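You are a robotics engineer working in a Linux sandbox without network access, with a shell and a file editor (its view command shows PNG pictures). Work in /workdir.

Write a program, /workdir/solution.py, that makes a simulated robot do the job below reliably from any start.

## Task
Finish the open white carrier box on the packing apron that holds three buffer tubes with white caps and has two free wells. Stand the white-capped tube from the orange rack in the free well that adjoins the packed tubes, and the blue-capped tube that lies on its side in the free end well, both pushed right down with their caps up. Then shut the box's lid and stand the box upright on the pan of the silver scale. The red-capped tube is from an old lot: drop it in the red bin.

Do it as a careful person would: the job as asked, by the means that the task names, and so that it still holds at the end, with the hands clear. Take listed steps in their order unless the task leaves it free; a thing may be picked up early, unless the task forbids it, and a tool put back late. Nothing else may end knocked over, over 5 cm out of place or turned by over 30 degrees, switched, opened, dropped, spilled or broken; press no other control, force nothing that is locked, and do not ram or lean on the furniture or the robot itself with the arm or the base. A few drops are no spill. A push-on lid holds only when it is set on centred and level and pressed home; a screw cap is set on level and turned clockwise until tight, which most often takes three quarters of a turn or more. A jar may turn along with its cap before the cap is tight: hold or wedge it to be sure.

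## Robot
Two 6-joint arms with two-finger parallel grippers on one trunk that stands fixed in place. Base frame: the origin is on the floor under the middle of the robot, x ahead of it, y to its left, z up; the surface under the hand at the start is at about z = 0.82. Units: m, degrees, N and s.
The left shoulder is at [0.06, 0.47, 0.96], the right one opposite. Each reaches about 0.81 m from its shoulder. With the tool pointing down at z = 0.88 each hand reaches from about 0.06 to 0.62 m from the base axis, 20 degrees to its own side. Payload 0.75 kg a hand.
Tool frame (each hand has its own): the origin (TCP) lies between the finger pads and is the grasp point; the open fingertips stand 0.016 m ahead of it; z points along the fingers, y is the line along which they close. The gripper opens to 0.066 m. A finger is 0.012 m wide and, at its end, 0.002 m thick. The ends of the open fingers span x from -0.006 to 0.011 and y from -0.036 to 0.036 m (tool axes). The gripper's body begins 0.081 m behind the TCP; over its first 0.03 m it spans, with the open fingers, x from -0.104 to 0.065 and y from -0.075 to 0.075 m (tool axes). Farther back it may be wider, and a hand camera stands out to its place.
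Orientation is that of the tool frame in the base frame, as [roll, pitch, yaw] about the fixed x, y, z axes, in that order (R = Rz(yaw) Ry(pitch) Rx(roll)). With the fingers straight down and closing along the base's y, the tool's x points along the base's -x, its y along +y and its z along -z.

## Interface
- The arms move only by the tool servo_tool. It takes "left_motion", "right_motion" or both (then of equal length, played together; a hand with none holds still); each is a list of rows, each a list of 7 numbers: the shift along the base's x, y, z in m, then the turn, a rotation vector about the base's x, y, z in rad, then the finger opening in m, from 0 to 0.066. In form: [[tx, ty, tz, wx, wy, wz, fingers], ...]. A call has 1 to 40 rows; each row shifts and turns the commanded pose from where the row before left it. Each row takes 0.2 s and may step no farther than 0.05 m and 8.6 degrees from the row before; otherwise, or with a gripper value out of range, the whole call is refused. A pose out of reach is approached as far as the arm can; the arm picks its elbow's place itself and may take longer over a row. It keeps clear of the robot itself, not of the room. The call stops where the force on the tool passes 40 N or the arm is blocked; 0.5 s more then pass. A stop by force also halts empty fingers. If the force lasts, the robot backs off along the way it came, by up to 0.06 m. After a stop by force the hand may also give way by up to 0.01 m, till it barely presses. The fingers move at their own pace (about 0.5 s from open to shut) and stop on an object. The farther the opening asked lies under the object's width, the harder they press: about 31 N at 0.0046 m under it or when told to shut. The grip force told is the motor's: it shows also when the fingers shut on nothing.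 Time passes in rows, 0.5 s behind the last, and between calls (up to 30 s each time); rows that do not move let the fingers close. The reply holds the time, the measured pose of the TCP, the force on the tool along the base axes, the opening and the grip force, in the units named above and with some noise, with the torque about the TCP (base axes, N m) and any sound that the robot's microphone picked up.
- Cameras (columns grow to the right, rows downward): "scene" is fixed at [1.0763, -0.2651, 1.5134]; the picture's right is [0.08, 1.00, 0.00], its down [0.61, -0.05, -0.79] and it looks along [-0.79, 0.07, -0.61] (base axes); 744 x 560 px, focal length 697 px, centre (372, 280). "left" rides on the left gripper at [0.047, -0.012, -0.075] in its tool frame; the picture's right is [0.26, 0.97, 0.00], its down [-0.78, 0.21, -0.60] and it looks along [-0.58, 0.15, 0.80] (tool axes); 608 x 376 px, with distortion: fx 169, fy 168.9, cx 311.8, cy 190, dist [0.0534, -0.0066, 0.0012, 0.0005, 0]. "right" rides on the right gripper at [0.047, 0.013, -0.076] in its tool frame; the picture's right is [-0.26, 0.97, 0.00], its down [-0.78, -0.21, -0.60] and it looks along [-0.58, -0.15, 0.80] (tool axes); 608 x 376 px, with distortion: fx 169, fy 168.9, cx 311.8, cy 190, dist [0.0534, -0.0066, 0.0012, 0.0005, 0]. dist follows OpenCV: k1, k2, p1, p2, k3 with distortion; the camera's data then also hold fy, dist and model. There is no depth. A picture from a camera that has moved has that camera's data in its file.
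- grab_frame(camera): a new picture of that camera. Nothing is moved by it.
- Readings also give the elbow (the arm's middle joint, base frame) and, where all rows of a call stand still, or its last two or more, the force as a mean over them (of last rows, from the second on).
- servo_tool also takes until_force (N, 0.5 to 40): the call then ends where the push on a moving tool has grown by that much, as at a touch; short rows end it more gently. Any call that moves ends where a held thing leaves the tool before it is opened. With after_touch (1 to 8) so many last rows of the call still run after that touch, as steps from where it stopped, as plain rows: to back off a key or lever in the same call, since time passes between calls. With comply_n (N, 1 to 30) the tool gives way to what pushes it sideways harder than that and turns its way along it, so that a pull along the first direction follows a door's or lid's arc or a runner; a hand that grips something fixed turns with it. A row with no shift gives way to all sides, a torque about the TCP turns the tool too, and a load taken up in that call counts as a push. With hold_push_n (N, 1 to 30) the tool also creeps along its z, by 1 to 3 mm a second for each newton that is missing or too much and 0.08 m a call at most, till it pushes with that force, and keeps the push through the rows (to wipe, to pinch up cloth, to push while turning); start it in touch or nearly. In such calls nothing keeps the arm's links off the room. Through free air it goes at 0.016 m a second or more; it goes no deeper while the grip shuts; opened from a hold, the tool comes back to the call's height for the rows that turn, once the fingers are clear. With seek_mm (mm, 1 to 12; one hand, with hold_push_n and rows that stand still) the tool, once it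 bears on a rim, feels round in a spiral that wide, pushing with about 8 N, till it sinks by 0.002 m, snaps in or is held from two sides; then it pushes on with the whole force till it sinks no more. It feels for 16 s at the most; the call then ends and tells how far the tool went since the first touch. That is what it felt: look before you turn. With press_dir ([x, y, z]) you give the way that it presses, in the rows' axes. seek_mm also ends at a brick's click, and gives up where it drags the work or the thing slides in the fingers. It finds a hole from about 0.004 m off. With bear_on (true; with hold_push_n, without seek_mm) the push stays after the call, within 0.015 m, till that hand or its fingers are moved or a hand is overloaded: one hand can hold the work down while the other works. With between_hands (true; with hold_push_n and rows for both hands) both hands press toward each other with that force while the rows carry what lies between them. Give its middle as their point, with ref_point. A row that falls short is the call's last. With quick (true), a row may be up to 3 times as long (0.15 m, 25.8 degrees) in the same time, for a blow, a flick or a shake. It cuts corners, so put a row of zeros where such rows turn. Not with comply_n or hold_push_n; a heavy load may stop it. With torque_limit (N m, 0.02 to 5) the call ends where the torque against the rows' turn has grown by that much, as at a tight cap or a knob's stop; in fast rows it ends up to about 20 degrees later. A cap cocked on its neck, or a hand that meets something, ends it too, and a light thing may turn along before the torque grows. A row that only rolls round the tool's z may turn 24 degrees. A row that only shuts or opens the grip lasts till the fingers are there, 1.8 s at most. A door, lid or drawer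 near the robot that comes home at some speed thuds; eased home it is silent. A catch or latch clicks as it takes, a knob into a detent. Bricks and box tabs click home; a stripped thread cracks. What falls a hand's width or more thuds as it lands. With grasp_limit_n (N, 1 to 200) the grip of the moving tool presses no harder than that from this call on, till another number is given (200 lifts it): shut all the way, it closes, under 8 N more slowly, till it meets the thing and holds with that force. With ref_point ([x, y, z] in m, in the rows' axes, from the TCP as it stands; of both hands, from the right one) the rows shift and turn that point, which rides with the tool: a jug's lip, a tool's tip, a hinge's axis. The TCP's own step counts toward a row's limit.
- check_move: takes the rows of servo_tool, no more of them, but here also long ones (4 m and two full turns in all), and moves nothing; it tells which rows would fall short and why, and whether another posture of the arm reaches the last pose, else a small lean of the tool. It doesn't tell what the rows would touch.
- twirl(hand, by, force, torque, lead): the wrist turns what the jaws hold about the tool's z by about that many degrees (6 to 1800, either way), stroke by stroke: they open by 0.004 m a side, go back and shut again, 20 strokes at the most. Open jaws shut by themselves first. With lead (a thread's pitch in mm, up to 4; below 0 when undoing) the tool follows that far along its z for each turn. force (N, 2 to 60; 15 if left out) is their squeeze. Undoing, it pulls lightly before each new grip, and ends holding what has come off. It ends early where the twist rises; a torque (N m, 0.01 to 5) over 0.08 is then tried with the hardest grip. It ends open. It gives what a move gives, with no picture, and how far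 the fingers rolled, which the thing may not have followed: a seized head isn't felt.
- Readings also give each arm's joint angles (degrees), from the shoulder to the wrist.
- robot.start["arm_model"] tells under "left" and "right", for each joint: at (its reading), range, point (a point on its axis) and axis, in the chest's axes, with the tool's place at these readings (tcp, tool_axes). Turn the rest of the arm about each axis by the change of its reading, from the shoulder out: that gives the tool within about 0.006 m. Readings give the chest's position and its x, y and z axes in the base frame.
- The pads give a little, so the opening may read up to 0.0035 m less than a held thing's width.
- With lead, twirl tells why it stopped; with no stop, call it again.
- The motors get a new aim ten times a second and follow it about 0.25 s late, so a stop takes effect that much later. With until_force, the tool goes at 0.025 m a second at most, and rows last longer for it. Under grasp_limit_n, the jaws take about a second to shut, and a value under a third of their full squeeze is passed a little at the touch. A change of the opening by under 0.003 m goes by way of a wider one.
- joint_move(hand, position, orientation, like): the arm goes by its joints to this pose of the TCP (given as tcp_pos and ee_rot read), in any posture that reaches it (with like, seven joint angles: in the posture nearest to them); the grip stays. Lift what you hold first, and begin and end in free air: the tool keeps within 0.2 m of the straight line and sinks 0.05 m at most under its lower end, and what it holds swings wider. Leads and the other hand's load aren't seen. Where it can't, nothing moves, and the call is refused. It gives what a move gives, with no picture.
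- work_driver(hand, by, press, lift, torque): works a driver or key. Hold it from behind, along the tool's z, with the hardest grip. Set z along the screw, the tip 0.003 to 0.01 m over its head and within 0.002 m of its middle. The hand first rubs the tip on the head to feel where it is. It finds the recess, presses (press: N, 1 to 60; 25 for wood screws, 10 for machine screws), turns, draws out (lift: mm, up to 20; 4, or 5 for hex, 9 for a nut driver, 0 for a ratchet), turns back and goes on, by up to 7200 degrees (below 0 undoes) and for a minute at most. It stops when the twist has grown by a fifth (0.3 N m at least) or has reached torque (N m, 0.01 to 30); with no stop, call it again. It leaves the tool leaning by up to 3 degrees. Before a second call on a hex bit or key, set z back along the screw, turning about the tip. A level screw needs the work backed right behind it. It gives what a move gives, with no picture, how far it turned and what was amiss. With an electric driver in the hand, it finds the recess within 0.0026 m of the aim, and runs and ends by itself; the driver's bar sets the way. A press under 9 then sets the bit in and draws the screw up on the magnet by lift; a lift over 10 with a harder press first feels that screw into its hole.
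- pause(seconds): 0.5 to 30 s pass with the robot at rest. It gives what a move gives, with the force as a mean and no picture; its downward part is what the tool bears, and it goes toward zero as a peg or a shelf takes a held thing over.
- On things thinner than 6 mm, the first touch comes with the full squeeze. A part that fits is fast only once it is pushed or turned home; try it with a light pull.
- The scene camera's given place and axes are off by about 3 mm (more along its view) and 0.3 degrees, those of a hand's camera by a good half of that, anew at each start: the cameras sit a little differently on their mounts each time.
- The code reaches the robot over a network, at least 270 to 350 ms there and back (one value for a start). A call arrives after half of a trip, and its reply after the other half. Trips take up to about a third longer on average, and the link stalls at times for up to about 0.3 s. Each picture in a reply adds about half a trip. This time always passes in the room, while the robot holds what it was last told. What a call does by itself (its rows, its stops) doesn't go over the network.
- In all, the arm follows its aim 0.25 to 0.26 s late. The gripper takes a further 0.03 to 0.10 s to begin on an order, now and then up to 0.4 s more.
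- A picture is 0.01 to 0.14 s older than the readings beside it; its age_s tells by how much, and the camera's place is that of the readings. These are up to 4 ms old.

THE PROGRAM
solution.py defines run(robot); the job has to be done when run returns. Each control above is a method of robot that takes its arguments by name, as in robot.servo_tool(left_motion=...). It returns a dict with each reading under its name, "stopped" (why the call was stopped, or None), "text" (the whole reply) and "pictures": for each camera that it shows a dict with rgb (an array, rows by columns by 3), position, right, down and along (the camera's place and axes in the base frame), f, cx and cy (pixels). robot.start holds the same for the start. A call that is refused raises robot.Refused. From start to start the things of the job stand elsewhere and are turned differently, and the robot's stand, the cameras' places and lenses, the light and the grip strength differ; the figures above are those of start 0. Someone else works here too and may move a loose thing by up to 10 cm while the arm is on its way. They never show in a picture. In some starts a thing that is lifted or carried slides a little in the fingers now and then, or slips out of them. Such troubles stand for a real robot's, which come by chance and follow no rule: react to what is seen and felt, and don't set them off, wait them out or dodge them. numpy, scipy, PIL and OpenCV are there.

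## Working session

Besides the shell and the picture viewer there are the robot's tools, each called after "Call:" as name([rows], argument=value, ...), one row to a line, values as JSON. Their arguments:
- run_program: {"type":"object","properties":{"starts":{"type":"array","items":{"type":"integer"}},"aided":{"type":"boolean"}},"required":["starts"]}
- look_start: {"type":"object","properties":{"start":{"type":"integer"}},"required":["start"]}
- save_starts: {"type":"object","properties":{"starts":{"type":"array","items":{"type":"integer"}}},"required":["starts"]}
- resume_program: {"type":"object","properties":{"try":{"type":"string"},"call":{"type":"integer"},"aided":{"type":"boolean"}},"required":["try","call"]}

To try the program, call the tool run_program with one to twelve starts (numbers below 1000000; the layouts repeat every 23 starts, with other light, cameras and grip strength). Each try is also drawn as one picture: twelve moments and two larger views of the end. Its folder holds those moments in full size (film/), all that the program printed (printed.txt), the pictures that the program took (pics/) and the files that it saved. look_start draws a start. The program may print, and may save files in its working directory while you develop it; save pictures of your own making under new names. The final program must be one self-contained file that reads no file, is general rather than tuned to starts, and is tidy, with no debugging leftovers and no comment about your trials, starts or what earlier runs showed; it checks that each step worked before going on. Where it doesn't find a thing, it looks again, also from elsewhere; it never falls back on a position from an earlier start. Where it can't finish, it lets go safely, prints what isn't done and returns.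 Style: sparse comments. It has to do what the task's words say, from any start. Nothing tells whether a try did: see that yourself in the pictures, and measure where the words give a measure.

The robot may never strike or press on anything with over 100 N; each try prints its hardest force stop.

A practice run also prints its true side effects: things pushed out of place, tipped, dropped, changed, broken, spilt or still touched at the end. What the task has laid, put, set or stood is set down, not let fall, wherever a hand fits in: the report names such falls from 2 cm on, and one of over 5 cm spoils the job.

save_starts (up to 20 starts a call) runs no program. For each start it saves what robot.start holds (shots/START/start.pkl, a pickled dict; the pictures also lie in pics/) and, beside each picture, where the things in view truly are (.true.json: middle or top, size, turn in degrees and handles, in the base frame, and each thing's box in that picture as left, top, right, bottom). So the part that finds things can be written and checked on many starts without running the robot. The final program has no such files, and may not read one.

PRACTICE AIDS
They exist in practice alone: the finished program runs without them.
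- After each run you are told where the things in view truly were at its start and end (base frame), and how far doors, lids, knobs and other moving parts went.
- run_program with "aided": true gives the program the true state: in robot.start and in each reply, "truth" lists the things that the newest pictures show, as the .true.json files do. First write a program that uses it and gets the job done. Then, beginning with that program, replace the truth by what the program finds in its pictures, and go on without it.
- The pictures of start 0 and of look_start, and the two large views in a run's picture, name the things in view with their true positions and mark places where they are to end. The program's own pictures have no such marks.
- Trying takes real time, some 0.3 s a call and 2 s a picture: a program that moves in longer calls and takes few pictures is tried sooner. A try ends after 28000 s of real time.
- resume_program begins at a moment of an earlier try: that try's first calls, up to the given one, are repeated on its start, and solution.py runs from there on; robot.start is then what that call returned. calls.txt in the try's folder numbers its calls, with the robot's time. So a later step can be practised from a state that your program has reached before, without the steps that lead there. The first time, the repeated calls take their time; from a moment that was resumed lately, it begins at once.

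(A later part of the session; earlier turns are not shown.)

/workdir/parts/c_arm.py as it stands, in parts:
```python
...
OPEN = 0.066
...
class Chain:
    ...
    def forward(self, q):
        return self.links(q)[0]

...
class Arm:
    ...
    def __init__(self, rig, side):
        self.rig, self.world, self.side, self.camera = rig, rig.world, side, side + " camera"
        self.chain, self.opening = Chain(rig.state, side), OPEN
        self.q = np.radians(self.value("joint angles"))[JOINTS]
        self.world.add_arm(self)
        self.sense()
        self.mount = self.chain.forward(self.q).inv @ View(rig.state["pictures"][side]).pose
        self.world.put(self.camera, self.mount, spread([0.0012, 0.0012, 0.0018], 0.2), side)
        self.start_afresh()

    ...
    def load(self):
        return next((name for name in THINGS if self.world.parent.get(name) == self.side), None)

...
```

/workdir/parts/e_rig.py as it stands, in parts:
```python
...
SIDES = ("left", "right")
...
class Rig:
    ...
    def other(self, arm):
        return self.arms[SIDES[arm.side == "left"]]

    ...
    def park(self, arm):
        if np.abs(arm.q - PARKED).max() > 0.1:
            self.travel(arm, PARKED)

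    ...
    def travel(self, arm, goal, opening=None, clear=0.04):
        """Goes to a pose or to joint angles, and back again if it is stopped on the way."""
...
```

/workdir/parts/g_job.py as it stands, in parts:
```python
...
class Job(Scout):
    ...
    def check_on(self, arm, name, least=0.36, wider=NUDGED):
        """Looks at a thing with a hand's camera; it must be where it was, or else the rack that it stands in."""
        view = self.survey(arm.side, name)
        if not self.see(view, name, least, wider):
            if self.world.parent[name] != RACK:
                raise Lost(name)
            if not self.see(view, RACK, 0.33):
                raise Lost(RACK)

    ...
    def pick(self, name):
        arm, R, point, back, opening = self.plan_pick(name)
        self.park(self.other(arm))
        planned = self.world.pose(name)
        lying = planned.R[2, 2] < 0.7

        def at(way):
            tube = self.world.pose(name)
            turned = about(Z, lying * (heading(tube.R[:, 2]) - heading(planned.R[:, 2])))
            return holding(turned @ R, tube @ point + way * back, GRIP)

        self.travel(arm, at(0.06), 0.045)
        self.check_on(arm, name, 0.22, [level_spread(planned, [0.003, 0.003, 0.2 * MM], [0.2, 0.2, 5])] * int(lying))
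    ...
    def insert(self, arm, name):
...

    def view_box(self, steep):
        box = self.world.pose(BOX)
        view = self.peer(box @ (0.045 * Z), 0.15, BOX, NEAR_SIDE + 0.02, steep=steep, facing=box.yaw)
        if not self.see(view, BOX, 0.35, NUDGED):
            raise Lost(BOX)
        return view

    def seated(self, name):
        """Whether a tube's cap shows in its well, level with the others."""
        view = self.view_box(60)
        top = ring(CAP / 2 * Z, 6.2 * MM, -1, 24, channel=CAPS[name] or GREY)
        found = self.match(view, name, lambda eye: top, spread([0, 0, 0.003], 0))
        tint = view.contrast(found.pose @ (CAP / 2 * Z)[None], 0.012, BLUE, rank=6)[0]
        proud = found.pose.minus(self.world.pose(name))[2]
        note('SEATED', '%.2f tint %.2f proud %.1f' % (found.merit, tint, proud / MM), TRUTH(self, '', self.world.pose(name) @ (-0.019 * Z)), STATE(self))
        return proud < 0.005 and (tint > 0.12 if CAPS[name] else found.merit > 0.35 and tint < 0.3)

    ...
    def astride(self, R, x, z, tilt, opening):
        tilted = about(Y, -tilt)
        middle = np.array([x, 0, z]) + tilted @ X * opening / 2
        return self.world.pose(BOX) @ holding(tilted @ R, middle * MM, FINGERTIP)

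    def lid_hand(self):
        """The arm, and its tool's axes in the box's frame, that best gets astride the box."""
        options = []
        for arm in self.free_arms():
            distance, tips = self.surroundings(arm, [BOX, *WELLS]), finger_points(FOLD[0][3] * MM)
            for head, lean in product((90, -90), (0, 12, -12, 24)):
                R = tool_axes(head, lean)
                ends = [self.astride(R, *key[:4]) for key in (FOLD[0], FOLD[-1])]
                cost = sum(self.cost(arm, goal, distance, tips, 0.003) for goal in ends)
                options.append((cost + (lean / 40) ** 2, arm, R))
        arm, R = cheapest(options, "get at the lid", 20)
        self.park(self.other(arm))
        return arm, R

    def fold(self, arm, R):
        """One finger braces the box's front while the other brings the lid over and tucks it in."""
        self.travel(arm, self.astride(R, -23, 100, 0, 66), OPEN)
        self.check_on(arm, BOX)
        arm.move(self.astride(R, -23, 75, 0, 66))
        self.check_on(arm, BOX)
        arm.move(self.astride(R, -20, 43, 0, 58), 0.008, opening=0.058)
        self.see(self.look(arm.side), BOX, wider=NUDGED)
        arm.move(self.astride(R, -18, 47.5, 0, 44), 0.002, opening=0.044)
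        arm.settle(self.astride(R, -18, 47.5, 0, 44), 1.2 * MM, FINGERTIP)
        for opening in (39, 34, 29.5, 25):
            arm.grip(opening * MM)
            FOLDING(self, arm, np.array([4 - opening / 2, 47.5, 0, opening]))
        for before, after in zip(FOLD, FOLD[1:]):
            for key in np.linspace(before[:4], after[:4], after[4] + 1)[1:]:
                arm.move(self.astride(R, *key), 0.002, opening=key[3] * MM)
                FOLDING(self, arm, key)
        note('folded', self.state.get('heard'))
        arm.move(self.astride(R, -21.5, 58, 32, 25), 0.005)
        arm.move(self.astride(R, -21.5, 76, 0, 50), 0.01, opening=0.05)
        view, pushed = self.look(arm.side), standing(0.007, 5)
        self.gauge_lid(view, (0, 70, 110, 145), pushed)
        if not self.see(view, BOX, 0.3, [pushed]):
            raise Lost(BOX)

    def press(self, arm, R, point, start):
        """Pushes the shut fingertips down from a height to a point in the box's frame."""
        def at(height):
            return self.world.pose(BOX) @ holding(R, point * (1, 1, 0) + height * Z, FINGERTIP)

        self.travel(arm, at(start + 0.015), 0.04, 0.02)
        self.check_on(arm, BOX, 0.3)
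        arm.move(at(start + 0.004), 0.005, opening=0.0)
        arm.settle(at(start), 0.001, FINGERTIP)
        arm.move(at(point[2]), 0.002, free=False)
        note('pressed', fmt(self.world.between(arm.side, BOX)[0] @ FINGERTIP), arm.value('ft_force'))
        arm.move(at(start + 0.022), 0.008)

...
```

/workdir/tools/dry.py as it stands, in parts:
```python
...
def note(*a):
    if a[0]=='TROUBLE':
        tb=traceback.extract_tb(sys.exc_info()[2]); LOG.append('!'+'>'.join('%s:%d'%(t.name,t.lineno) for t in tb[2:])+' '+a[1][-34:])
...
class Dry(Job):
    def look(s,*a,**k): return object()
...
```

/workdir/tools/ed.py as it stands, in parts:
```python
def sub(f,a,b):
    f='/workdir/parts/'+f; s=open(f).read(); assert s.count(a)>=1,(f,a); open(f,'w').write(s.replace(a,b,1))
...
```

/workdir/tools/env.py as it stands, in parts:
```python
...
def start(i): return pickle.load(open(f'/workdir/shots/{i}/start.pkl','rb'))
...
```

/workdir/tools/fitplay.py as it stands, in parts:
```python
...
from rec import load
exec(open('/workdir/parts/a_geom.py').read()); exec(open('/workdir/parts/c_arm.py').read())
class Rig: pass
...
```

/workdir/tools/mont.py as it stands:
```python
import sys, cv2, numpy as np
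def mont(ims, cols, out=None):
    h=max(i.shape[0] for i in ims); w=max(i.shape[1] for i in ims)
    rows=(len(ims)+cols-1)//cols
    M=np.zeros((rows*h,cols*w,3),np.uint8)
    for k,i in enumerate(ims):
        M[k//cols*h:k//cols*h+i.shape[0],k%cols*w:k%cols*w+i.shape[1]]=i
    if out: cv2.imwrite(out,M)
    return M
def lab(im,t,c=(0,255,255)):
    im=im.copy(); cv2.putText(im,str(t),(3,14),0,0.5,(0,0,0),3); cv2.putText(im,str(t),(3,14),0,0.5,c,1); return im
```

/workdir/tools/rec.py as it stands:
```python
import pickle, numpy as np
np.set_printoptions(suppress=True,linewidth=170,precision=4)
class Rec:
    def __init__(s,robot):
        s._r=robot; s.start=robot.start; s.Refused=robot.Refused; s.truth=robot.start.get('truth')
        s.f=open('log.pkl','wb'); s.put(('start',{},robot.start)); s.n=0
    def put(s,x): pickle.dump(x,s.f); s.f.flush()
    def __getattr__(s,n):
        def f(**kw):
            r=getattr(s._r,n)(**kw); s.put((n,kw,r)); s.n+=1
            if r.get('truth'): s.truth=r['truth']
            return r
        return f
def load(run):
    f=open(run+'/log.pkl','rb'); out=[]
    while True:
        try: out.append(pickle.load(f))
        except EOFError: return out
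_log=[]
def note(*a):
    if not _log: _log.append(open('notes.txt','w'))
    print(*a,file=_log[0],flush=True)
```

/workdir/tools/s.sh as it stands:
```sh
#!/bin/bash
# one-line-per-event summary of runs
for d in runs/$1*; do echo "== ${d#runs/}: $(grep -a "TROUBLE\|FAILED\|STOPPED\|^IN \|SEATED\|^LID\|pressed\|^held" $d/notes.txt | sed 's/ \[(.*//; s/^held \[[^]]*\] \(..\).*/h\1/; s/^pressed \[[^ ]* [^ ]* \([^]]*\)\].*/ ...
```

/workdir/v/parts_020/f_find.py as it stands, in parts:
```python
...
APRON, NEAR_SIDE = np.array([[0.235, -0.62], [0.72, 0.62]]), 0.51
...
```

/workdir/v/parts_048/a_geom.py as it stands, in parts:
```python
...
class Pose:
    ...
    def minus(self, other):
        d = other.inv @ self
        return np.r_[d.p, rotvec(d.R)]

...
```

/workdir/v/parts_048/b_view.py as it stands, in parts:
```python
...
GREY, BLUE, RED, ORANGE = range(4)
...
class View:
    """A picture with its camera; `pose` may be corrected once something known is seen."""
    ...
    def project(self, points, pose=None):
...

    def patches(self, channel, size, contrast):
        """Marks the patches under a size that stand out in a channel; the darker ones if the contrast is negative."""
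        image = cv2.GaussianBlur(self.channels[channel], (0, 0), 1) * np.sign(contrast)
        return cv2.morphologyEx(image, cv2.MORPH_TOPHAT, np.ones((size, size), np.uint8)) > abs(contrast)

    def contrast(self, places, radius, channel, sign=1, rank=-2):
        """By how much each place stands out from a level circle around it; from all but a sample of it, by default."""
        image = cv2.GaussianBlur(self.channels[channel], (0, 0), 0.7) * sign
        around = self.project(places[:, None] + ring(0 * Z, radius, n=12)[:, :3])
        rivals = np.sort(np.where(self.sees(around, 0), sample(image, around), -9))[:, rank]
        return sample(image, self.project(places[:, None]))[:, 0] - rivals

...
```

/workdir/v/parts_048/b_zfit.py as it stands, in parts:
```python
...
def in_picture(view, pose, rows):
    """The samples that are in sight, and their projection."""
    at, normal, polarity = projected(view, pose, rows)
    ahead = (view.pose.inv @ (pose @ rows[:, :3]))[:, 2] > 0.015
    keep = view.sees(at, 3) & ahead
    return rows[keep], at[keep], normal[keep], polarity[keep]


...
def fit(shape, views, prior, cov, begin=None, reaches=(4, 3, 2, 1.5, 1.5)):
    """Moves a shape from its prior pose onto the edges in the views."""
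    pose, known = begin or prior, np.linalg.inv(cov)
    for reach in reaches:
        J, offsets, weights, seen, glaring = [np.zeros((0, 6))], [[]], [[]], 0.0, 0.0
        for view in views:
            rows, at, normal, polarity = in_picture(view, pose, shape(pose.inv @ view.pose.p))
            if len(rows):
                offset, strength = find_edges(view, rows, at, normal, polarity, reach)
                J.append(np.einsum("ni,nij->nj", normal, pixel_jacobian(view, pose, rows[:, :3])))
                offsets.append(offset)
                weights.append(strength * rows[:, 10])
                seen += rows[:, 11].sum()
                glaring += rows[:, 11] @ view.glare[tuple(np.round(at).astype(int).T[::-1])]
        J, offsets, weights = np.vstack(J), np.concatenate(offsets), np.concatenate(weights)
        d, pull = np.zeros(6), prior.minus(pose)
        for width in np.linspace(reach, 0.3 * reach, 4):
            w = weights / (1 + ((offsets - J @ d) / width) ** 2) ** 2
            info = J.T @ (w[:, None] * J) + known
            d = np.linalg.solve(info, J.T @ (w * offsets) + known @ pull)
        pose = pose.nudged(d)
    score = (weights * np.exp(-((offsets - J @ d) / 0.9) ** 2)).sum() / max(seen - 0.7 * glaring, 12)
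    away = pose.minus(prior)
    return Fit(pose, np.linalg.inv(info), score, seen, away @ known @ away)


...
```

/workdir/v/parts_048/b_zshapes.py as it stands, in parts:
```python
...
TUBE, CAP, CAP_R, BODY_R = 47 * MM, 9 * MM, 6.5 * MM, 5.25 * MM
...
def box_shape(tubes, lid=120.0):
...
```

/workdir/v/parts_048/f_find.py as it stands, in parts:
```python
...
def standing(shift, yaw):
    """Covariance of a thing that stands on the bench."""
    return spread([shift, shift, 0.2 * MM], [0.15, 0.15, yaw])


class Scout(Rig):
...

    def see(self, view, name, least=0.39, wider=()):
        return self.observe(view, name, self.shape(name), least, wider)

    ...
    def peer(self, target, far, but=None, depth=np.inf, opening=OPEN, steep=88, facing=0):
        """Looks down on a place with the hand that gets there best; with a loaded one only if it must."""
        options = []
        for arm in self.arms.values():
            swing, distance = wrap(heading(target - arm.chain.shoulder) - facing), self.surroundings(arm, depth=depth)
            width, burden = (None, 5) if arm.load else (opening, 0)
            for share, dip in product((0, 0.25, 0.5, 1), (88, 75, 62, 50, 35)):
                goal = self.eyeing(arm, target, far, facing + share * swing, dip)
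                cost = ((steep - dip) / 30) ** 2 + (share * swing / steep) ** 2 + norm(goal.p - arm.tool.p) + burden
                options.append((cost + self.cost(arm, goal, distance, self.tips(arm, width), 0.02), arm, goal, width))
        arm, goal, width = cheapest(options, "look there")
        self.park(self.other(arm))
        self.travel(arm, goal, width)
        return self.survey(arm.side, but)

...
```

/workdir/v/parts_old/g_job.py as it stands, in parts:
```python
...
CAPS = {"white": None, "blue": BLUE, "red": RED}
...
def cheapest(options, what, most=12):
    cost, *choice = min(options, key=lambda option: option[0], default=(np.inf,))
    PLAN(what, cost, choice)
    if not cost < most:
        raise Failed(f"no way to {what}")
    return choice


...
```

Call:
save_starts(starts=[600,601,602,603,604,605,606,607,608,609,610,611,612,613,614,615,616,617,618,619])

```text
shots/600: start.pkl, pics/000_scene.true.json, pics/000_right.true.json, pics/000_left.true.json
shots/601: start.pkl, pics/000_scene.true.json, pics/000_right.true.json, pics/000_left.true.json
shots/602: start.pkl, pics/000_scene.true.json, pics/000_right.true.json, pics/000_left.true.json
shots/603: start.pkl, pics/000_scene.true.json, pics/000_right.true.json, pics/000_left.true.json
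shots/604: start.pkl, pics/000_scene.true.json, pics/000_right.true.json, pics/000_left.true.json
shots/605: start.pkl, pics/000_scene.true.json, pics/000_right.true.json, pics/000_left.true.json
shots/606: start.pkl, pics/000_scene.true.json, pics/000_right.true.json, pics/000_left.true.json
shots/607: start.pkl, pics/000_scene.true.json, pics/000_right.true.json, pics/000_left.true.json
shots/608: start.pkl, pics/000_scene.true.json, pics/000_right.true.json, pics/000_left.true.json
shots/609: start.pkl, pics/000_scene.true.json, pics/000_right.true.json, pics/000_left.true.json
shots/610: start.pkl, pics/000_scene.true.json, pics/000_right.true.json, pics/000_left.true.json
shots/611: start.pkl, pics/000_scene.true.json, pics/000_right.true.json, pics/000_left.true.json
shots/612: start.pkl, pics/000_scene.true.json, pics/000_right.true.json, pics/000_left.true.json
shots/613: start.pkl, pics/000_scene.true.json, pics/000_right.true.json, pics/000_left.true.json
shots/614: start.pkl, pics/000_scene.true.json, pics/000_right.true.json, pics/000_left.true.json
shots/615: start.pkl, pics/000_scene.true.json, pics/000_right.true.json, pics/000_left.true.json
shots/616: start.pkl, pics/000_scene.true.json, pics/000_right.true.json, pics/000_left.true.json
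shots/617: start.pkl, pics/000_scene.true.json, pics/000_right.true.json, pics/000_left.true.json
shots/618: start.pkl, pics/000_scene.true.json, pics/000_right.true.json, pics/000_left.true.json
shots/619: start.pkl, pics/000_scene.true.json, pics/000_right.true.json, pics/000_left.true.json
```

```bash
cd /workdir; cat > t23.py <<'E'
exec(open('tools/env.py').read())
rows=[]
for i in range(500,620):
    s=start(i)
    for c in ('left','right','scene'):
        v=View(s['pictures'][c]); g=v.rgb.astype(np.float32).mean(2)
        lap=np.median(np.abs(g-cv2.GaussianBlur(g,(0,0),1)))
        hi=v.rgb[g>np.percentile(g,70)].mean(0)
        rows.append((i,c,v.glare.mean(),np.percentile(g,75),v.softness,lap,np.log(hi[0]/hi[2])))
def top(k,sign,cs,n=4): print(cs,k,sign,[(r[0],r[1][0],round(float(r[k]),2)) for r in sorted([r for r in rows if r[1] in cs],key=lambda r:-sign*r[k])[:n]])
for cs in (('left',),('right',),('scene',)):
    top(2,1,cs,6); top(3,-1,cs); top(4,1,cs); top(5,1,cs); top(6,1,cs,2); top(6,-1,cs,2)
E
OMP_NUM_THREADS=1 python t23.py
```

```text
('left',) 2 1 [(589, 'l', 0.08), (509, 'l', 0.08), (578, 'l', 0.06), (539, 'l', 0.06), (507, 'l', 0.06), (508, 'l', 0.05)]
('left',) 3 -1 [(527, 'l', 128.33), (523, 'l', 136.0), (504, 'l', 140.33), (540, 'l', 141.0)]
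('left',) 4 1 [(541, 'l', 1.63), (531, 'l', 1.59), (569, 'l', 1.59), (559, 'l', 1.58)]
('left',) 5 1 [(556, 'l', 0.66), (550, 'l', 0.64), (544, 'l', 0.64), (551, 'l', 0.63)]
('left',) 6 1 [(547, 'l', 0.21), (570, 'l', 0.2)]
('left',) 6 -1 [(586, 'l', -0.02), (562, 'l', -0.02)]
('right',) 2 1 [(612, 'r', 0.09), (544, 'r', 0.08), (556, 'r', 0.06), (595, 'r', 0.06), (546, 'r', 0.06), (603, 'r', 0.06)]
('right',) 3 -1 [(519, 'r', 136.0), (571, 'r', 141.33), (606, 'r', 149.0), (614, 'r', 152.67)]
('right',) 4 1 [(593, 'r', 1.57), (522, 'r', 1.55), (518, 'r', 1.48), (586, 'r', 1.47)]
('right',) 5 1 [(558, 'r', 0.7), (546, 'r', 0.69), (576, 'r', 0.68), (581, 'r', 0.67)]
('right',) 6 1 [(619, 'r', 0.27), (570, 'r', 0.2)]
('right',) 6 -1 [(533, 'r', -0.05), (538, 'r', 0.0)]
('scene',) 2 1 [(536, 's', 0.1), (583, 's', 0.09), (582, 's', 0.08), (505, 's', 0.08), (531, 's', 0.07), (556, 's', 0.07)]
('scene',) 3 -1 [(539, 's', 139.0), (593, 's', 142.33), (533, 's', 145.67), (572, 's', 146.33)]
('scene',) 4 1 [(534, 's', 1.13), (513, 's', 1.11), (564, 's', 1.08), (530, 's', 1.08)]
('scene',) 5 1 [(526, 's', 0.89), (596, 's', 0.8), (524, 's', 0.75), (502, 's', 0.74)]
('scene',) 6 1 [(537, 's', 0.28), (602, 's', 0.22)]
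('scene',) 6 -1 [(551, 's', -0.02), (571, 's', -0.02)]
```

```bash
cd /workdir; python - <<'E'
import sys; sys.path.insert(0,'tools')
from ed import *
sub('b_view.py','''    def patches(self''','''    def glares(self, pixels):
        return self.glare[tuple(np.round(pixels).astype(int).T[::-1])]

    def patches(self''')
sub('b_zfit.py','view.glare[tuple(np.round(at).astype(int).T[::-1])]','view.glares(at)')
sub('c_arm.py','''        self.mount = self.chain.forward(self.q).inv @ View(rig.state["pictures"][side]).pose
''','''        view = View(rig.state["pictures"][side])
        self.mount, self.glare = self.chain.forward(self.q).inv @ view.pose, view.glare.mean()
''')
sub('f_find.py','''            width, burden = (None, 5) if arm.load else (opening, 0)
''','''            width, burden = (None, 5) if arm.load else (opening, min((arm.glare / 0.25) ** 3, 4))
''')
sub('f_find.py','''    def see(self, view, name''','''    def dazzled(self, view):
        """Whether the shut box would be lost in the glare of the bench."""
        pose = self.world.pose(BOX)
        at = in_picture(view, pose, box_shape(0, 0)(pose.inv @ view.pose.p))[1]
        return view.glares(at).sum() > 0.4 * len(at)

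    def see(self, view, name''')
sub('g_job.py','''        if not self.see(view, name, least, wider):
            if self.world.parent''','''        if not (self.see(view, name, least, wider) or (name == BOX and self.lid <= 45 and self.dazzled(view))):
            if self.world.parent''')
sub('g_job.py','''    def view_box(self, steep):
        box = self.world.pose(BOX)
        view = self.peer(box @ (0.045 * Z), 0.15, BOX, NEAR_SIDE + 0.02, steep=steep, facing=box.yaw)
''','''    def face_box(self, steep):
        box = self.world.pose(BOX)
        return self.peer(box @ (0.045 * Z), 0.15, BOX, NEAR_SIDE + 0.02, steep=steep, facing=box.yaw)

    def view_box(self, steep):
        view = self.face_box(steep)
''')
sub('g_job.py','''        view, pushed = self.look(arm.side), standing(0.007, 5)
''','''        view, pushed = self.look(arm.side), standing(0.007, 5)
        if self.dazzled(view):
            view = self.face_box(45)
''')
E
cat > exp_glare.py <<'E'

_GL={0:('left',),1:('right',),2:('left','right')}
class Glaring(Rec):
    def __init__(s,robot):
        i=int(os.getcwd().split('start')[-1]) if 'start' in os.getcwd() else None
        s.gain={}; st=robot.start
        key=int(abs(st['left_tcp_pos'][0])*1e4)%3 if i is None else i%3
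        real=max(View(st['pictures'][c]).glare.mean() for c in SIDES)>.3
        for c in () if real else _GL[key]:
            for g in np.arange(1,3,.03):
                s.gain[c]=g
                if View(dict(st['pictures'][c],rgb=s.lit(c,st['pictures'][c]['rgb']))).glare.mean()>.37: break
        s.fix(st); Rec.__init__(s,robot); note('GAIN',s.gain)
    def lit(s,c,rgb): return np.clip(np.asarray(rgb)*s.gain.get(c,1),0,255).astype(np.uint8)
    def fix(s,r):
        for c,p in (r.get('pictures') or {}).items(): p['rgb']=s.lit(c,p['rgb'])
    def put(s,x):
        if x[0]!='start': s.fix(x[2])
        Rec.put(s,x)
RECORD=Glaring
E
./build.sh exp_glare.py; python - <<'E'
import pickle
for i in range(500,512):
    s=pickle.load(open(f'/workdir/shots/{i}/start.pkl','rb')); print(i,i%23,i%3,int(abs(s['left_tcp_pos'][0])*1e4)%3,end=' | ')
E
```

```text
500 17 2 2 | 501 18 0 1 | 502 19 1 1 | 503 20 2 0 | 504 21 0 0 | 505 22 1 2 | 506 0 2 1 | 507 1 0 2 | 508 2 1 2 | 509 3 2 2 | 510 4 0 0 | 511 5 1 2 | 
```

Call:
run_program(starts=[169,504,510,502,500,509], aided=true)

```text
start 169: the program ran to its end; ended at 486 s after 199 calls; force stops 0; side effects: none; picture: runs/062_start169/film.png
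truly, at the start (base frame, m): packed small tube middle [0.636, -0.112, 0.846], turned -90.0 degrees; fourth well of the carrier box in dial pocket 3 top [0.4, 0.065, 0.822], turned -90.0 degrees; loose small tube middle [0.433, -0.073, 0.826], turned 0.0 degrees; last well of the carrier box in dial pocket 3 top [0.4, 0.05, 0.822], turned -90.0 degrees; box lid middle [0.417, 0.08, 0.883], turned to 120.0 degrees (shut 0.0, open 115.0); carrier box middle [0.4, 0.08, 0.845], turned -90.0 degrees; check scale pan top [0.368, -0.18, 0.838], turned -90.0 degrees; red-capped old-lot tube middle [0.53, -0.331, 0.83], turned -101.0 degrees; reject bin middle [0.283, -0.355, 0.855], turned -67.0 degrees; packed small tube middle [0.4, 0.095, 0.845], turned -53.0 degrees; packed small tube middle [0.4, 0.11, 0.845], turned -90.0 degrees; packed small tube middle [0.4, 0.08, 0.845], turned -16.0 degrees; check scale tare button middle [0.292, -0.225, 0.839], slid to -0.0 (shut 0.0, open 0.002); check scale middle [0.35, -0.18, 0.829], turned -90.0 degrees; box lid middle [0.567, 0.0, 0.889], turned to 120.0 degrees (shut 0.0, open 115.0); carrier box middle [0.55, 0.0, 0.851], turned -90.0 degrees
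truly, at the end (base frame, m): fourth well of the carrier box in dial pocket 3 top [0.369, -0.165, 0.84], turned 89.0 degrees; last well of the carrier box in dial pocket 3 top [0.369, -0.15, 0.84], turned 89.0 degrees; box lid middle [0.371, -0.18, 0.889], turned to -0.0 degrees (shut 0.0, open 115.0); carrier box middle [0.369, -0.18, 0.863], turned 89.0 degrees; check scale pan top [0.368, -0.18, 0.838], turned -90.0 degrees; red-capped old-lot tube middle [0.278, -0.359, 0.83], turned -60.0 degrees; reject bin middle [0.283, -0.355, 0.855], turned -67.0 degrees; print button middle [0.513, -0.565, 0.9], slid to -0.0 (shut 0.0, open 0.004); check scale tare button middle [0.292, -0.225, 0.839], slid to -0.0 (shut 0.0, open 0.002); index button middle [0.546, 0.463, 0.895], slid to -0.0 (shut 0.0, open 0.004); check button middle [0.546, 0.398, 0.895], slid to -0.0 (shut 0.0, open 0.004); emergency stop button middle [0.55, 0.591, 0.916], slid to 0.0 (shut 0.0, open 0.007); label printer middle [0.551, -0.535, 0.857], turned -90.0 degrees; printer lid middle [0.591, -0.535, 0.902], turned to -0.0 degrees (shut 0.0, open 105.0); check scale middle [0.35, -0.18, 0.829], turned -90.0 degrees
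truly, parts that move: box lid turns from 0 (shut) to 115 (open) degrees: 120 at the start, 120 to 120 on the way, 120 at the end; check scale tare button slides from 0 (shut) to 2 (open) mm: -0 at the start, -0 to -0 on the way, -0 at the end; box lid turns from 0 (shut) to 115 (open) degrees: 120 at the start, 120 to 120 on the way, 120 at the end; box lid turns from 0 (shut) to 115 (open) degrees: 120 at the start, -0 to 120.1 on the way, -0 at the end; emergency stop button slides from 0 (shut) to 7 (open) mm: 0 at the start, 0 to 0 on the way, 0 at the end; reset button slides from 0 (shut) to 4 (open) mm: -0 at the start, -0 to -0 on the way, -0 at the end; index button slides from 0 (shut) to 4 (open) mm: -0 at the start, -0 to -0 on the way, -0 at the end; main switch turns from 0 (shut) to 90 (open) degrees: 90 at the start, 90 to 90 on the way, 90 at the end

start 504: the program ran to its end; ended at 518 s after 212 calls; force stops 0; side effects: none; picture: runs/062_start504/film.png
truly, at the start (base frame, m): packed small tube middle [0.636, -0.062, 0.846], turned -90.0 degrees; fourth well of the carrier box in dial pocket 3 top [0.4, 0.115, 0.822], turned -90.0 degrees; loose small tube middle [0.433, -0.023, 0.826], turned 0.0 degrees; last well of the carrier box in dial pocket 3 top [0.4, 0.1, 0.822], turned -90.0 degrees; box lid middle [0.417, 0.13, 0.883], turned to 120.0 degrees (shut 0.0, open 115.0); carrier box middle [0.4, 0.13, 0.845], turned -90.0 degrees; check scale pan top [0.368, -0.13, 0.838], turned -90.0 degrees; red-capped old-lot tube middle [0.53, -0.281, 0.83], turned -101.0 degrees; reject bin middle [0.325, -0.33, 0.855], turned 140.0 degrees; check scale tare button middle [0.292, -0.175, 0.839], slid to -0.0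 (shut 0.0, open 0.002); check scale middle [0.35, -0.13, 0.829], turned -90.0 degrees; packed small tube middle [0.4, 0.13, 0.845], turned -16.0 degrees; packed small tube middle [0.4, 0.145, 0.845], turned -53.0 degrees; packed small tube middle [0.4, 0.16, 0.845], turned -90.0 degrees; box lid middle [0.567, 0.05, 0.889], turned to 120.0 degrees (shut 0.0, open 115.0); carrier box middle [0.55, 0.05, 0.851], turned -90.0 degrees
truly, at the end (base frame, m): fourth well of the carrier box in dial pocket 3 top [0.356, -0.145, 0.84], turned -80.0 degrees; last well of the carrier box in dial pocket 3 top [0.359, -0.16, 0.84], turned -80.0 degrees; box lid middle [0.351, -0.131, 0.889], turned to -0.0 degrees (shut 0.0, open 115.0); carrier box middle [0.354, -0.13, 0.863], turned -80.0 degrees; check scale pan top [0.368, -0.13, 0.838], turned -90.0 degrees; red-capped old-lot tube middle [0.32, -0.336, 0.83], turned 96.0 degrees; reject bin middle [0.325, -0.33, 0.855], turned 140.0 degrees; print button middle [0.513, -0.515, 0.9], slid to -0.0 (shut 0.0, open 0.004); check button middle [0.546, 0.448, 0.895], slid to -0.0 (shut 0.0, open 0.004); index button middle [0.546, 0.513, 0.895], slid to -0.0 (shut 0.0, open 0.004); reset button middle [0.546, 0.577, 0.895], slid to -0.0 (shut 0.0, open 0.004); check scale tare button middle [0.292, -0.175, 0.839], slid to -0.0 (shut 0.0, open 0.002); emergency stop button middle [0.55, 0.641, 0.916], slid to 0.0 (shut 0.0, open 0.007); printer lid middle [0.591, -0.485, 0.902], turned to -0.0 degrees (shut 0.0, open 105.0); label printer middle [0.551, -0.485, 0.857], turned -90.0 degrees
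truly, parts that move: box lid turns from 0 (shut) to 115 (open) degrees: 120 at the start, 120 to 120 on the way, 120 at the end; check scale tare button slides from 0 (shut) to 2 (open) mm: -0 at the start, -0 to -0 on the way, -0 at the end; box lid turns from 0 (shut) to 115 (open) degrees: 120 at the start, 120 to 120 on the way, 120 at the end; top drawer slides from 0 (shut) to 340 (open) mm: 0 at the start, 0 to 0 on the way, 0 at the end; check button slides from 0 (shut) to 4 (open) mm: -0 at the start, -0 to -0 on the way, -0 at the end; box lid turns from 0 (shut) to 115 (open) degrees: 120 at the start, 120 to 120 on the way, 120 at the end; box lid turns from 0 (shut) to 115 (open) degrees: 120.1 at the start, 120.1 to 120.1 on the way, 120.1 at the end; box lid turns from 0 (shut) to 115 (open) degrees: 120.1 at the start, 120.1 to 120.1 on the way, 120.1 at the end

start 510: the program ran to its end; ended at 504 s after 197 calls; force stops 0; side effects: none; picture: runs/062_start510/film.png
truly, at the start (base frame, m): packed small tube middle [0.636, -0.062, 0.846], turned -90.0 degrees; fourth well of the carrier box in dial pocket 3 top [0.4, 0.115, 0.822], turned -90.0 degrees; loose small tube middle [0.433, -0.023, 0.826], turned 0.0 degrees; last well of the carrier box in dial pocket 3 top [0.4, 0.1, 0.822], turned -90.0 degrees; box lid middle [0.417, 0.13, 0.883], turned to 120.0 degrees (shut 0.0, open 115.0); carrier box middle [0.4, 0.13, 0.845], turned -90.0 degrees; check scale pan top [0.368, -0.13, 0.838], turned -90.0 degrees; red-capped old-lot tube middle [0.53, -0.281, 0.83], turned -101.0 degrees; reject bin middle [0.368, -0.348, 0.855], turned -4.0 degrees; check scale tare button middle [0.292, -0.175, 0.839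], slid to -0.0 (shut 0.0, open 0.002); check scale middle [0.35, -0.13, 0.829], turned -90.0 degrees; packed small tube middle [0.4, 0.13, 0.845], turned -16.0 degrees; packed small tube middle [0.4, 0.145, 0.845], turned -53.0 degrees; packed small tube middle [0.4, 0.16, 0.845], turned -90.0 degrees; steel tray middle [0.535, -0.285, 0.828], turned -95.0 degrees; box lid middle [0.567, 0.05, 0.889], turned to 120.0 degrees (shut 0.0, open 115.0)
truly, at the end (base frame, m): fourth well of the carrier box in dial pocket 3 top [0.369, -0.146, 0.84], turned -81.0 degrees; last well of the carrier box in dial pocket 3 top [0.372, -0.161, 0.84], turned -81.0 degrees; box lid middle [0.365, -0.132, 0.889], turned to -0.0 degrees (shut 0.0, open 115.0); carrier box middle [0.367, -0.131, 0.863], turned -81.0 degrees; check scale pan top [0.368, -0.13, 0.838], turned -90.0 degrees; red-capped old-lot tube middle [0.367, -0.352, 0.83], turned -3.0 degrees; reject bin middle [0.368, -0.348, 0.855], turned -4.0 degrees; print button middle [0.513, -0.515, 0.9], slid to -0.0 (shut 0.0, open 0.004); check scale tare button middle [0.292, -0.175, 0.839], slid to -0.0 (shut 0.0, open 0.002); label printer middle [0.551, -0.485, 0.857], turned -90.0 degrees; printer lid middle [0.591, -0.485, 0.902], turned to -0.0 degrees (shut 0.0, open 105.0)
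truly, parts that move: box lid turns from 0 (shut) to 115 (open) degrees: 120 at the start, 120 to 120 on the way, 120 at the end; check scale tare button slides from 0 (shut) to 2 (open) mm: -0 at the start, -0 to -0 on the way, -0 at the end; box lid turns from 0 (shut) to 115 (open) degrees: 120 at the start, 120 to 120 on the way, 120 at the end; check button slides from 0 (shut) to 4 (open) mm: -0 at the start, -0 to -0 on the way, -0 at the end; index button slides from 0 (shut) to 4 (open) mm: -0 at the start, -0 to -0 on the way, -0 at the end; top drawer slides from 0 (shut) to 340 (open) mm: 0 at the start, 0 to 0 on the way, 0 at the end; box lid turns from 0 (shut) to 115 (open) degrees: 120 at the start, 120 to 120 on the way, 120 at the end; box lid turns from 0 (shut) to 115 (open) degrees: 120 at the start, 120 to 120 on the way, 120 at the end

start 502: the program ran to its end; ended at 435 s after 174 calls; force stops 0; side effects: none; picture: runs/062_start502/film.png
truly, at the start (base frame, m): packed small tube middle [0.636, -0.112, 0.846], turned -90.0 degrees; fourth well of the carrier box in dial pocket 3 top [0.4, 0.065, 0.822], turned -90.0 degrees; loose small tube middle [0.433, -0.073, 0.826], turned 0.0 degrees; last well of the carrier box in dial pocket 3 top [0.4, 0.05, 0.822], turned -90.0 degrees; box lid middle [0.417, 0.08, 0.883], turned to 120.0 degrees (shut 0.0, open 115.0); carrier box middle [0.4, 0.08, 0.845], turned -90.0 degrees; check scale pan top [0.368, -0.18, 0.838], turned -90.0 degrees; red-capped old-lot tube middle [0.53, -0.331, 0.83], turned -101.0 degrees; reject bin middle [0.346, -0.411, 0.855], turned -79.0 degrees; check scale tare button middle [0.292, -0.225, 0.839], slid to -0.0 (shut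 0.0, open 0.002); check scale middle [0.35, -0.18, 0.829], turned -90.0 degrees; packed small tube middle [0.4, 0.08, 0.845], turned -16.0 degrees; packed small tube middle [0.4, 0.095, 0.845], turned -53.0 degrees; packed small tube middle [0.4, 0.11, 0.845], turned -90.0 degrees; box lid middle [0.567, 0.0, 0.889], turned to 120.0 degrees (shut 0.0, open 115.0); carrier box middle [0.55, 0.0, 0.851], turned -90.0 degrees
truly, at the end (base frame, m): fourth well of the carrier box in dial pocket 3 top [0.37, -0.165, 0.84], turned 89.0 degrees; last well of the carrier box in dial pocket 3 top [0.37, -0.15, 0.84], turned 89.0 degrees; box lid middle [0.372, -0.18, 0.889], turned to -0.0 degrees (shut 0.0, open 115.0); carrier box middle [0.37, -0.18, 0.863], turned 89.0 degrees; check scale pan top [0.368, -0.18, 0.838], turned -90.0 degrees; red-capped old-lot tube middle [0.332, -0.417, 0.83], turned 55.0 degrees; reject bin middle [0.346, -0.411, 0.855], turned -79.0 degrees; print button middle [0.513, -0.565, 0.9], slid to -0.0 (shut 0.0, open 0.004); check scale tare button middle [0.292, -0.225, 0.839], slid to -0.0 (shut 0.0, open 0.002); index button middle [0.546, 0.463, 0.895], slid to -0.0 (shut 0.0, open 0.004); reset button middle [0.546, 0.527, 0.895], slid to -0.0 (shut 0.0, open 0.004); emergency stop button middle [0.55, 0.591, 0.916], slid to 0.0 (shut 0.0, open 0.007); check button middle [0.546, 0.399, 0.895], slid to -0.0 (shut 0.0, open 0.004); printer lid middle [0.591, -0.535, 0.902], turned to -0.0 degrees (shut 0.0, open 105.0); label printer middle [0.551, -0.535, 0.857], turned -90.0 degrees; check scale middle [0.35, -0.18, 0.829], turned -90.0 degrees
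truly, parts that move: box lid turns from 0 (shut) to 115 (open) degrees: 120 at the start, 120 to 120 on the way, 120 at the end; check scale tare button slides from 0 (shut) to 2 (open) mm: -0 at the start, -0 to -0 on the way, -0 at the end; box lid turns from 0 (shut) to 115 (open) degrees: 120 at the start, 120 to 120 on the way, 120 at the end; print button slides from 0 (shut) to 4 (open) mm: -0 at the start, -0 to -0 on the way, -0 at the end; check button slides from 0 (shut) to 4 (open) mm: -0 at the start, -0 to -0 on the way, -0 at the end; index button slides from 0 (shut) to 4 (open) mm: -0 at the start, -0 to -0 on the way, -0 at the end; top drawer slides from 0 (shut) to 340 (open) mm: 0 at the start, 0 to 0 on the way, 0 at the end; box lid turns from 0 (shut) to 115 (open) degrees: 120 at the start, -0 to 120 on the way, -0 at the end

start 500: the program ran to its end; ended at 452 s after 184 calls; force stops 0; side effects: none; picture: runs/062_start500/film.png
truly, at the start (base frame, m): packed small tube middle [0.636, -0.112, 0.846], turned -90.0 degrees; fourth well of the carrier box in dial pocket 3 top [0.4, 0.065, 0.822], turned -90.0 degrees; loose small tube middle [0.433, -0.073, 0.826], turned 0.0 degrees; last well of the carrier box in dial pocket 3 top [0.4, 0.05, 0.822], turned -90.0 degrees; box lid middle [0.417, 0.08, 0.883], turned to 120.0 degrees (shut 0.0, open 115.0); carrier box middle [0.4, 0.08, 0.845], turned -90.0 degrees; check scale pan top [0.368, -0.18, 0.838], turned -90.0 degrees; red-capped old-lot tube middle [0.53, -0.331, 0.83], turned -101.0 degrees; reject bin middle [0.39, -0.412, 0.855], turned 176.0 degrees; check scale tare button middle [0.292, -0.225, 0.839], slid to -0.0 (shut 0.0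, open 0.002); check scale middle [0.35, -0.18, 0.829], turned -90.0 degrees; packed small tube middle [0.4, 0.095, 0.845], turned -53.0 degrees; packed small tube middle [0.4, 0.11, 0.845], turned -90.0 degrees; packed small tube middle [0.4, 0.08, 0.845], turned -16.0 degrees; steel tray middle [0.535, -0.335, 0.828], turned -95.0 degrees; box lid middle [0.567, 0.0, 0.889], turned to 120.0 degrees (shut 0.0, open 115.0)
truly, at the end (base frame, m): packed small tube middle [0.394, 0.066, 0.845], turned -128.0 degrees; fourth well of the carrier box in dial pocket 3 top [0.394, 0.065, 0.822], turned -95.0 degrees; loose small tube middle [0.392, 0.05, 0.845], turned 22.0 degrees; last well of the carrier box in dial pocket 3 top [0.392, 0.05, 0.822], turned -95.0 degrees; box lid middle [0.414, 0.078, 0.882], turned to 127.2 degrees (shut 0.0, open 115.0); carrier box middle [0.395, 0.08, 0.845], turned -95.0 degrees; check scale pan top [0.368, -0.18, 0.838], turned -90.0 degrees; red-capped old-lot tube middle [0.395, -0.397, 0.83], turned -14.0 degrees; reject bin middle [0.39, -0.412, 0.855], turned 176.0 degrees; print button middle [0.513, -0.565, 0.9], slid to -0.0 (shut 0.0, open 0.004); check scale tare button middle [0.292, -0.225, 0.839], slid to -0.0 (shut 0.0, open 0.002); index button middle [0.546, 0.463, 0.895], slid to -0.0 (shut 0.0, open 0.004); reset button middle [0.546, 0.527, 0.895], slid to -0.0 (shut 0.0, open 0.004); emergency stop button middle [0.55, 0.591, 0.916], slid to 0.0 (shut 0.0, open 0.007); check button middle [0.546, 0.399, 0.895], slid to -0.0 (shut 0.0, open 0.004); printer lid middle [0.591, -0.535, 0.902], turned to -0.0 degrees (shut 0.0, open 105.0)
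truly, parts that move: box lid turns from 0 (shut) to 115 (open) degrees: 120 at the start, 120 to 120 on the way, 120 at the end; check scale tare button slides from 0 (shut) to 2 (open) mm: -0 at the start, -0 to -0 on the way, -0 at the end; box lid turns from 0 (shut) to 115 (open) degrees: 120 at the start, 120 to 120 on the way, 120 at the end; box lid turns from 0 (shut) to 115 (open) degrees: 120 at the start, 120 to 127.2 on the way, 127.2 at the end; reset button slides from 0 (shut) to 4 (open) mm: -0 at the start, -0 to -0 on the way, -0 at the end; emergency stop button slides from 0 (shut) to 7 (open) mm: 0 at the start, 0 to 0 on the way, 0 at the end; check button slides from 0 (shut) to 4 (open) mm: -0 at the start, -0 to -0 on the way, -0 at the end; printer lid turns from 0 (shut) to 105 (open) degrees: -0 at the start, -0 to -0 on the way, -0 at the end
Not done (the blue-capped tube is nowhere to be seen): stand the blue-capped tube in its well, shut the lid, stand the box on the scale.

start 509: the program ran to its end; ended at 673 s after 281 calls; force stops 0; side effects: none; picture: runs/062_start509/film.png
truly, at the start (base frame, m): packed small tube middle [0.636, -0.062, 0.846], turned -90.0 degrees; fourth well of the carrier box in dial pocket 3 top [0.4, 0.115, 0.822], turned -90.0 degrees; loose small tube middle [0.433, -0.023, 0.826], turned 0.0 degrees; last well of the carrier box in dial pocket 3 top [0.4, 0.1, 0.822], turned -90.0 degrees; box lid middle [0.417, 0.13, 0.883], turned to 120.0 degrees (shut 0.0, open 115.0); carrier box middle [0.4, 0.13, 0.845], turned -90.0 degrees; check scale pan top [0.368, -0.13, 0.838], turned -90.0 degrees; red-capped old-lot tube middle [0.53, -0.281, 0.83], turned -101.0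 degrees; reject bin middle [0.298, -0.388, 0.855], turned -175.0 degrees; check scale tare button middle [0.292, -0.175, 0.839], slid to -0.0 (shut 0.0, open 0.002); check scale middle [0.35, -0.13, 0.829], turned -90.0 degrees; packed small tube middle [0.4, 0.13, 0.845], turned -16.0 degrees; packed small tube middle [0.4, 0.145, 0.845], turned -53.0 degrees; packed small tube middle [0.4, 0.16, 0.845], turned -90.0 degrees; steel tray middle [0.535, -0.285, 0.828], turned -95.0 degrees; box lid middle [0.567, 0.05, 0.889], turned to 120.0 degrees (shut 0.0, open 115.0)
truly, at the end (base frame, m): packed small tube middle [0.402, 0.117, 0.845], turned -75.0 degrees; fourth well of the carrier box in dial pocket 3 top [0.401, 0.117, 0.822], turned -91.0 degrees; last well of the carrier box in dial pocket 3 top [0.4, 0.102, 0.822], turned -91.0 degrees; box lid middle [0.419, 0.132, 0.882], turned to 128.8 degrees (shut 0.0, open 115.0); carrier box middle [0.401, 0.132, 0.845], turned -91.0 degrees; check scale pan top [0.368, -0.13, 0.838], turned -90.0 degrees; red-capped old-lot tube middle [0.299, -0.385, 0.83], turned -168.0 degrees; reject bin middle [0.298, -0.388, 0.855], turned -175.0 degrees; print button middle [0.513, -0.515, 0.9], slid to -0.0 (shut 0.0, open 0.004); index button middle [0.546, 0.513, 0.895], slid to -0.0 (shut 0.0, open 0.004); check button middle [0.546, 0.448, 0.895], slid to -0.0 (shut 0.0, open 0.004); reset button middle [0.546, 0.577, 0.895], slid to -0.0 (shut 0.0, open 0.004); check scale tare button middle [0.292, -0.175, 0.839], slid to -0.0 (shut 0.0, open 0.002); emergency stop button middle [0.55, 0.641, 0.916], slid to 0.0 (shut 0.0, open 0.007); label printer middle [0.551, -0.485, 0.857], turned -90.0 degrees; printer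 lid middle [0.591, -0.485, 0.902], turned to -0.0 degrees (shut 0.0, open 105.0)
truly, parts that move: box lid turns from 0 (shut) to 115 (open) degrees: 120 at the start, 120 to 120 on the way, 120 at the end; check scale tare button slides from 0 (shut) to 2 (open) mm: -0 at the start, -0 to -0 on the way, -0 at the end; box lid turns from 0 (shut) to 115 (open) degrees: 120 at the start, 120 to 120 on the way, 120 at the end; print button slides from 0 (shut) to 4 (open) mm: -0 at the start, -0 to -0 on the way, -0 at the end; check button slides from 0 (shut) to 4 (open) mm: -0 at the start, -0 to -0 on the way, -0 at the end; box lid turns from 0 (shut) to 115 (open) degrees: 120 at the start, 120 to 128.8 on the way, 128.8 at the end; index button slides from 0 (shut) to 4 (open) mm: -0 at the start, -0 to -0 on the way, -0 at the end; reset button slides from 0 (shut) to 4 (open) mm: -0 at the start, -0 to -0 on the way, -0 at the end
Not done (the blue-capped tube is nowhere to be seen): stand the blue-capped tube in its well, shut the lid, stand the box on the scale.
```

```bash
cd /workdir; grep -a GAIN runs/062*/notes.txt; tools/s.sh 062 | cut -c1-520; awk '/^STEP shut/{f=1} /STEP drop/{f=0} f' runs/062_start504/notes.txt | grep -av "FOLDING\|route\|miss" | cut -c1-130
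```

```text
runs/062_start169/notes.txt:GAIN {}
runs/062_start500/notes.txt:GAIN {'left': np.float64(2.170000000000001), 'right': np.float64(1.3900000000000003)}
runs/062_start502/notes.txt:GAIN {'right': np.float64(1.9600000000000009)}
runs/062_start504/notes.txt:GAIN {'left': np.float64(2.9800000000000018)}
runs/062_start509/notes.txt:GAIN {'left': np.float64(1.7200000000000006), 'right': np.float64(1.7200000000000006)}
runs/062_start510/notes.txt:GAIN {'left': np.float64(2.4700000000000015)}
== 062_start169: h45;in1;S0.85 tint 0.03 proud 0.5;h74;in1;S0.55 tint 0.48 proud 0.4;LID [0.77 0.35 0.28 0.28];p52.2;LID [0.61 0.51 0.23];h89;bin210
== 062_start500: h59;in1;S0.37 tint 0.00 proud 0.2;h74;in2;S0.40 tint 0.00 proud 1.8;p51.5;S0.41 tint -0.00 proud 2.0;TROUBLE Lost('the blue-capped tube is not where it was') 133;TROUBLE Missing('the blue-capped tube is nowhere to be seen') 160;FAILED the blue-capped tube is nowhere to be seen;h88;bin227
== 062_start502: h57;in1;S0.88 tint 0.03 proud 0.1;h73;in1;S0.61 tint 0.49 proud -0.3;LID [0.73 0.25 0.19 0.18];p51.7;LID [0.59 0.49 0.25];h90;bin222
== 062_start504: h56;in4;S0.77 tint 0.04 proud -0.5;h76;in3;S0.59 tint 0.45 proud 0.3;LID [0.58 0.28 0.28 0.28];STOPPED left 157 None 0.0398 [-10.4  14.6   0.5] None;TROUBLE Failed('the left arm was stopped on its way') 159;p53.5;LID [0.62 0.54 0.29];h91;bin206
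== 062_start509: h54;in2;S0.42 tint 0.01 proud 2.4;h73;in6;S0.43 tint -0.00 proud 1.2;p52.0;S0.47 tint -0.00 proud 1.4;TROUBLE Lost('the blue-capped tube is not where it was') 227;TROUBLE Missing('the blue-capped tube is nowhere to be seen') 258;FAILED the blue-capped tube is nowhere to be seen;h89;bin270
== 062_start510: h56;in1;S0.89 tint 0.04 proud 0.5;h72;in3;S0.57 tint 0.45 proud 0.6;LID [0.64 0.31 0.31 0.31];STOPPED left 135 None 0.04 [-9.8 14.3  4.1] None;TROUBLE Failed('the left arm was stopped on its way') 137;p54.9;LID [0.63 0.53 0.26];h88;bin220
STEP shut the lid 130 277.8
PLAN get at the lid 0.00 ['left', 'h0 l0']
  see 133 l scale 0.19/0.17 n72 [-23.5 -3.4 1.5 -1.0 2.7 -2.0]  REJECT
  see 133 l box 0.48/0.40 n167 [-4.9 3.5 -13.2 0.7 2.9 -4.0] wide 
  see 135 l scale 0.14/0.13 n109 [-5.0 -0.2 2.2 -0.4 0.7 -0.5]  REJECT
  see 135 l box 0.56/0.53 n167 [0.3 -0.6 -1.3 -1.6 0.3 -0.1]  
  see 137 l box 0.50/0.49 n167 [0.6 0.1 0.3 -0.7 -0.0 0.1]  
folded thud
PLAN look there 1.67 ['right', '', 0.07]
  see 156 r rack 0.57/0.57 n117 [-2.0 0.3 -0.3 0.2 0.1 -0.2]  
LID [0.58 0.28 0.28 0.28] [([0.406, 0.125, 0.845], 0, -92.0), ([0.404, 0.125, 0.871], -0.0, None)]
  see 156 r box 0.60/0.58 n145 [3.6 -3.4 1.4 0.3 -0.2 3.5] wide 
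STOPPED left 157 None 0.0398 [-10.4  14.6   0.5] None
TROUBLE Failed('the left arm was stopped on its way') 159
PLAN get at the lid 0.00 ['left', 'h0 l0']
  see 162 l box 0.11/0.11 n66 [1.1 2.6 -0.1 0.3 -0.0 0.1]  REJECT
pressed [-3.9 -1.5 53.5] [ 6.7 -6.7 16.5]
PLAN look there 1.74 ['right', '', 0.07]
  see 168 r rack 0.57/0.57 n107 [-1.7 0.1 -0.1 0.1 0.1 -0.2]  
  see 168 r box 0.62/0.59 n145 [1.8 -0.6 1.0 0.5 -0.1 0.2]  
LID [0.62 0.54 0.29] [([0.407, 0.124, 0.845], 0, -91.0), ([0.405, 0.124, 0.871], -0.0, None)]
STEP stand the box on the scale 168 403.9
PLAN carry the box 0.92 ['left', '', '']
  see 171 l box 0.25/0.20 n99 [7.7 8.8 -3.8 0.9 -0.8 -1.9] wide REJECT
  see 173 l box 0.34/0.23 n97 [12.2 10.0 -3.4 1.0 -1.5 5.4] wide REJECT
PLAN reach the scale 0.38 [10]
  see 181 l scale 0.32/0.26 n79 [-15.0 -4.8 7.9 -0.8 0.6 -0.7] wide REJECT
  see 181 s scale 0.64/0.64 n119 [0.1 -0.2 0.1 0.2 0.0 -0.0]  
  see 181 l box 0.25/0.24 n59 [2.4 0.5 -0.5 0.2 -0.2 0.2]  REJECT
over [([0.356, -0.127, 0.874], 3, -81.0), ([0.354, -0.129, 0.899], -0.0, None)] [ 0.3744 -0.1366  0.8548]
  see 186 l box 0.19/0.15 n44 [-7.4 -6.1 8.3 -1.2 -0.1 -0.8]  REJECT
PLAN look there 0.43 ['right', '', 0.07]
  see 189 r rack 0.58/0.58 n134 [0.1 -0.4 0.2 0.0 0.1 0.0]  
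  see 189 r box 0.63/0.59 n126 [-15.3 4.1 0.2 -0.0 -0.2 -0.2] wide 
```

```bash
cd /workdir; python - <<'E'
import sys; sys.path.insert(0,'tools')
from rec import load
L=load('runs/062_start504'); print(L[157][2]['text'][:300])
from ed import *
sub('g_job.py','''        arm, R = cheapest(options, "get at the lid", 20)
        self.park(self.other(arm))
        return arm, R
''','''        return cheapest(options, "get at the lid", 20)
''')
sub('g_job.py','''        self.travel(arm, self.astride(R, -23, 100, 0, 66), OPEN)
''','''        self.park(self.other(arm))
        self.travel(arm, self.astride(R, -23, 100, 0, 66), OPEN)
''')
sub('g_job.py','''        self.travel(arm, at(start + 0.015), 0.04, 0.02)
''','''        self.park(self.other(arm))
        self.travel(arm, at(start + 0.015), 0.04, 0.02)
''')
sub('g_job.py','''        tint = view.contrast(found.pose @ (CAP / 2 * Z)[None], 0.012, BLUE, rank=6)[0]
        proud = found.pose.minus(self.world.pose(name))[2]
''','''        middle, proud = found.pose @ (CAP / 2 * Z)[None], found.pose.minus(self.world.pose(name))[2]
        tint = view.contrast(middle, 0.012, BLUE, rank=6)[0]
        coloured = CAPS[name] and not view.glares(view.project(middle))[0]
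''')
sub('g_job.py','(tint > 0.12 if CAPS[name] else','(tint > 0.12 if coloured else')
sub('b_view.py','''        return self.glare[tuple(np.round(pixels).astype(int).T[::-1])]
''','''        u, v = np.round(np.clip(pixels, 0, (self.width - 1, self.height - 1))).astype(int).T
        return self.glare[v, u]
''')
E
./build.sh exp0.py; grep -n "lid_hand" parts/*.py
```

```text
time_s: 358.1
left_tcp_pos: [0.4047, 0.1359, 0.9134]
left_ee_rot: [-178.7, -3.9, 90.2]
left_ft_force: [-10.4, 14.6, 0.5]
left_wrist_torque: [0.02, 0.36, -0.08]
left_grip_width: 0.0398
left_grip_force: 0.0
left_joint angles: [44.9, 30.3, 0.0, 74.4, -1.9, 79.0, -44.5]
left_elbow: [0.2036, 0.3282, 1.18
parts/g_job.py:232:            self.press(*self.lid_hand(), WELLS[name] + 0.046 * Z, 0.09)
parts/g_job.py:245:    def lid_hand(self):
parts/g_job.py:309:            arm, R = self.lid_hand()
```

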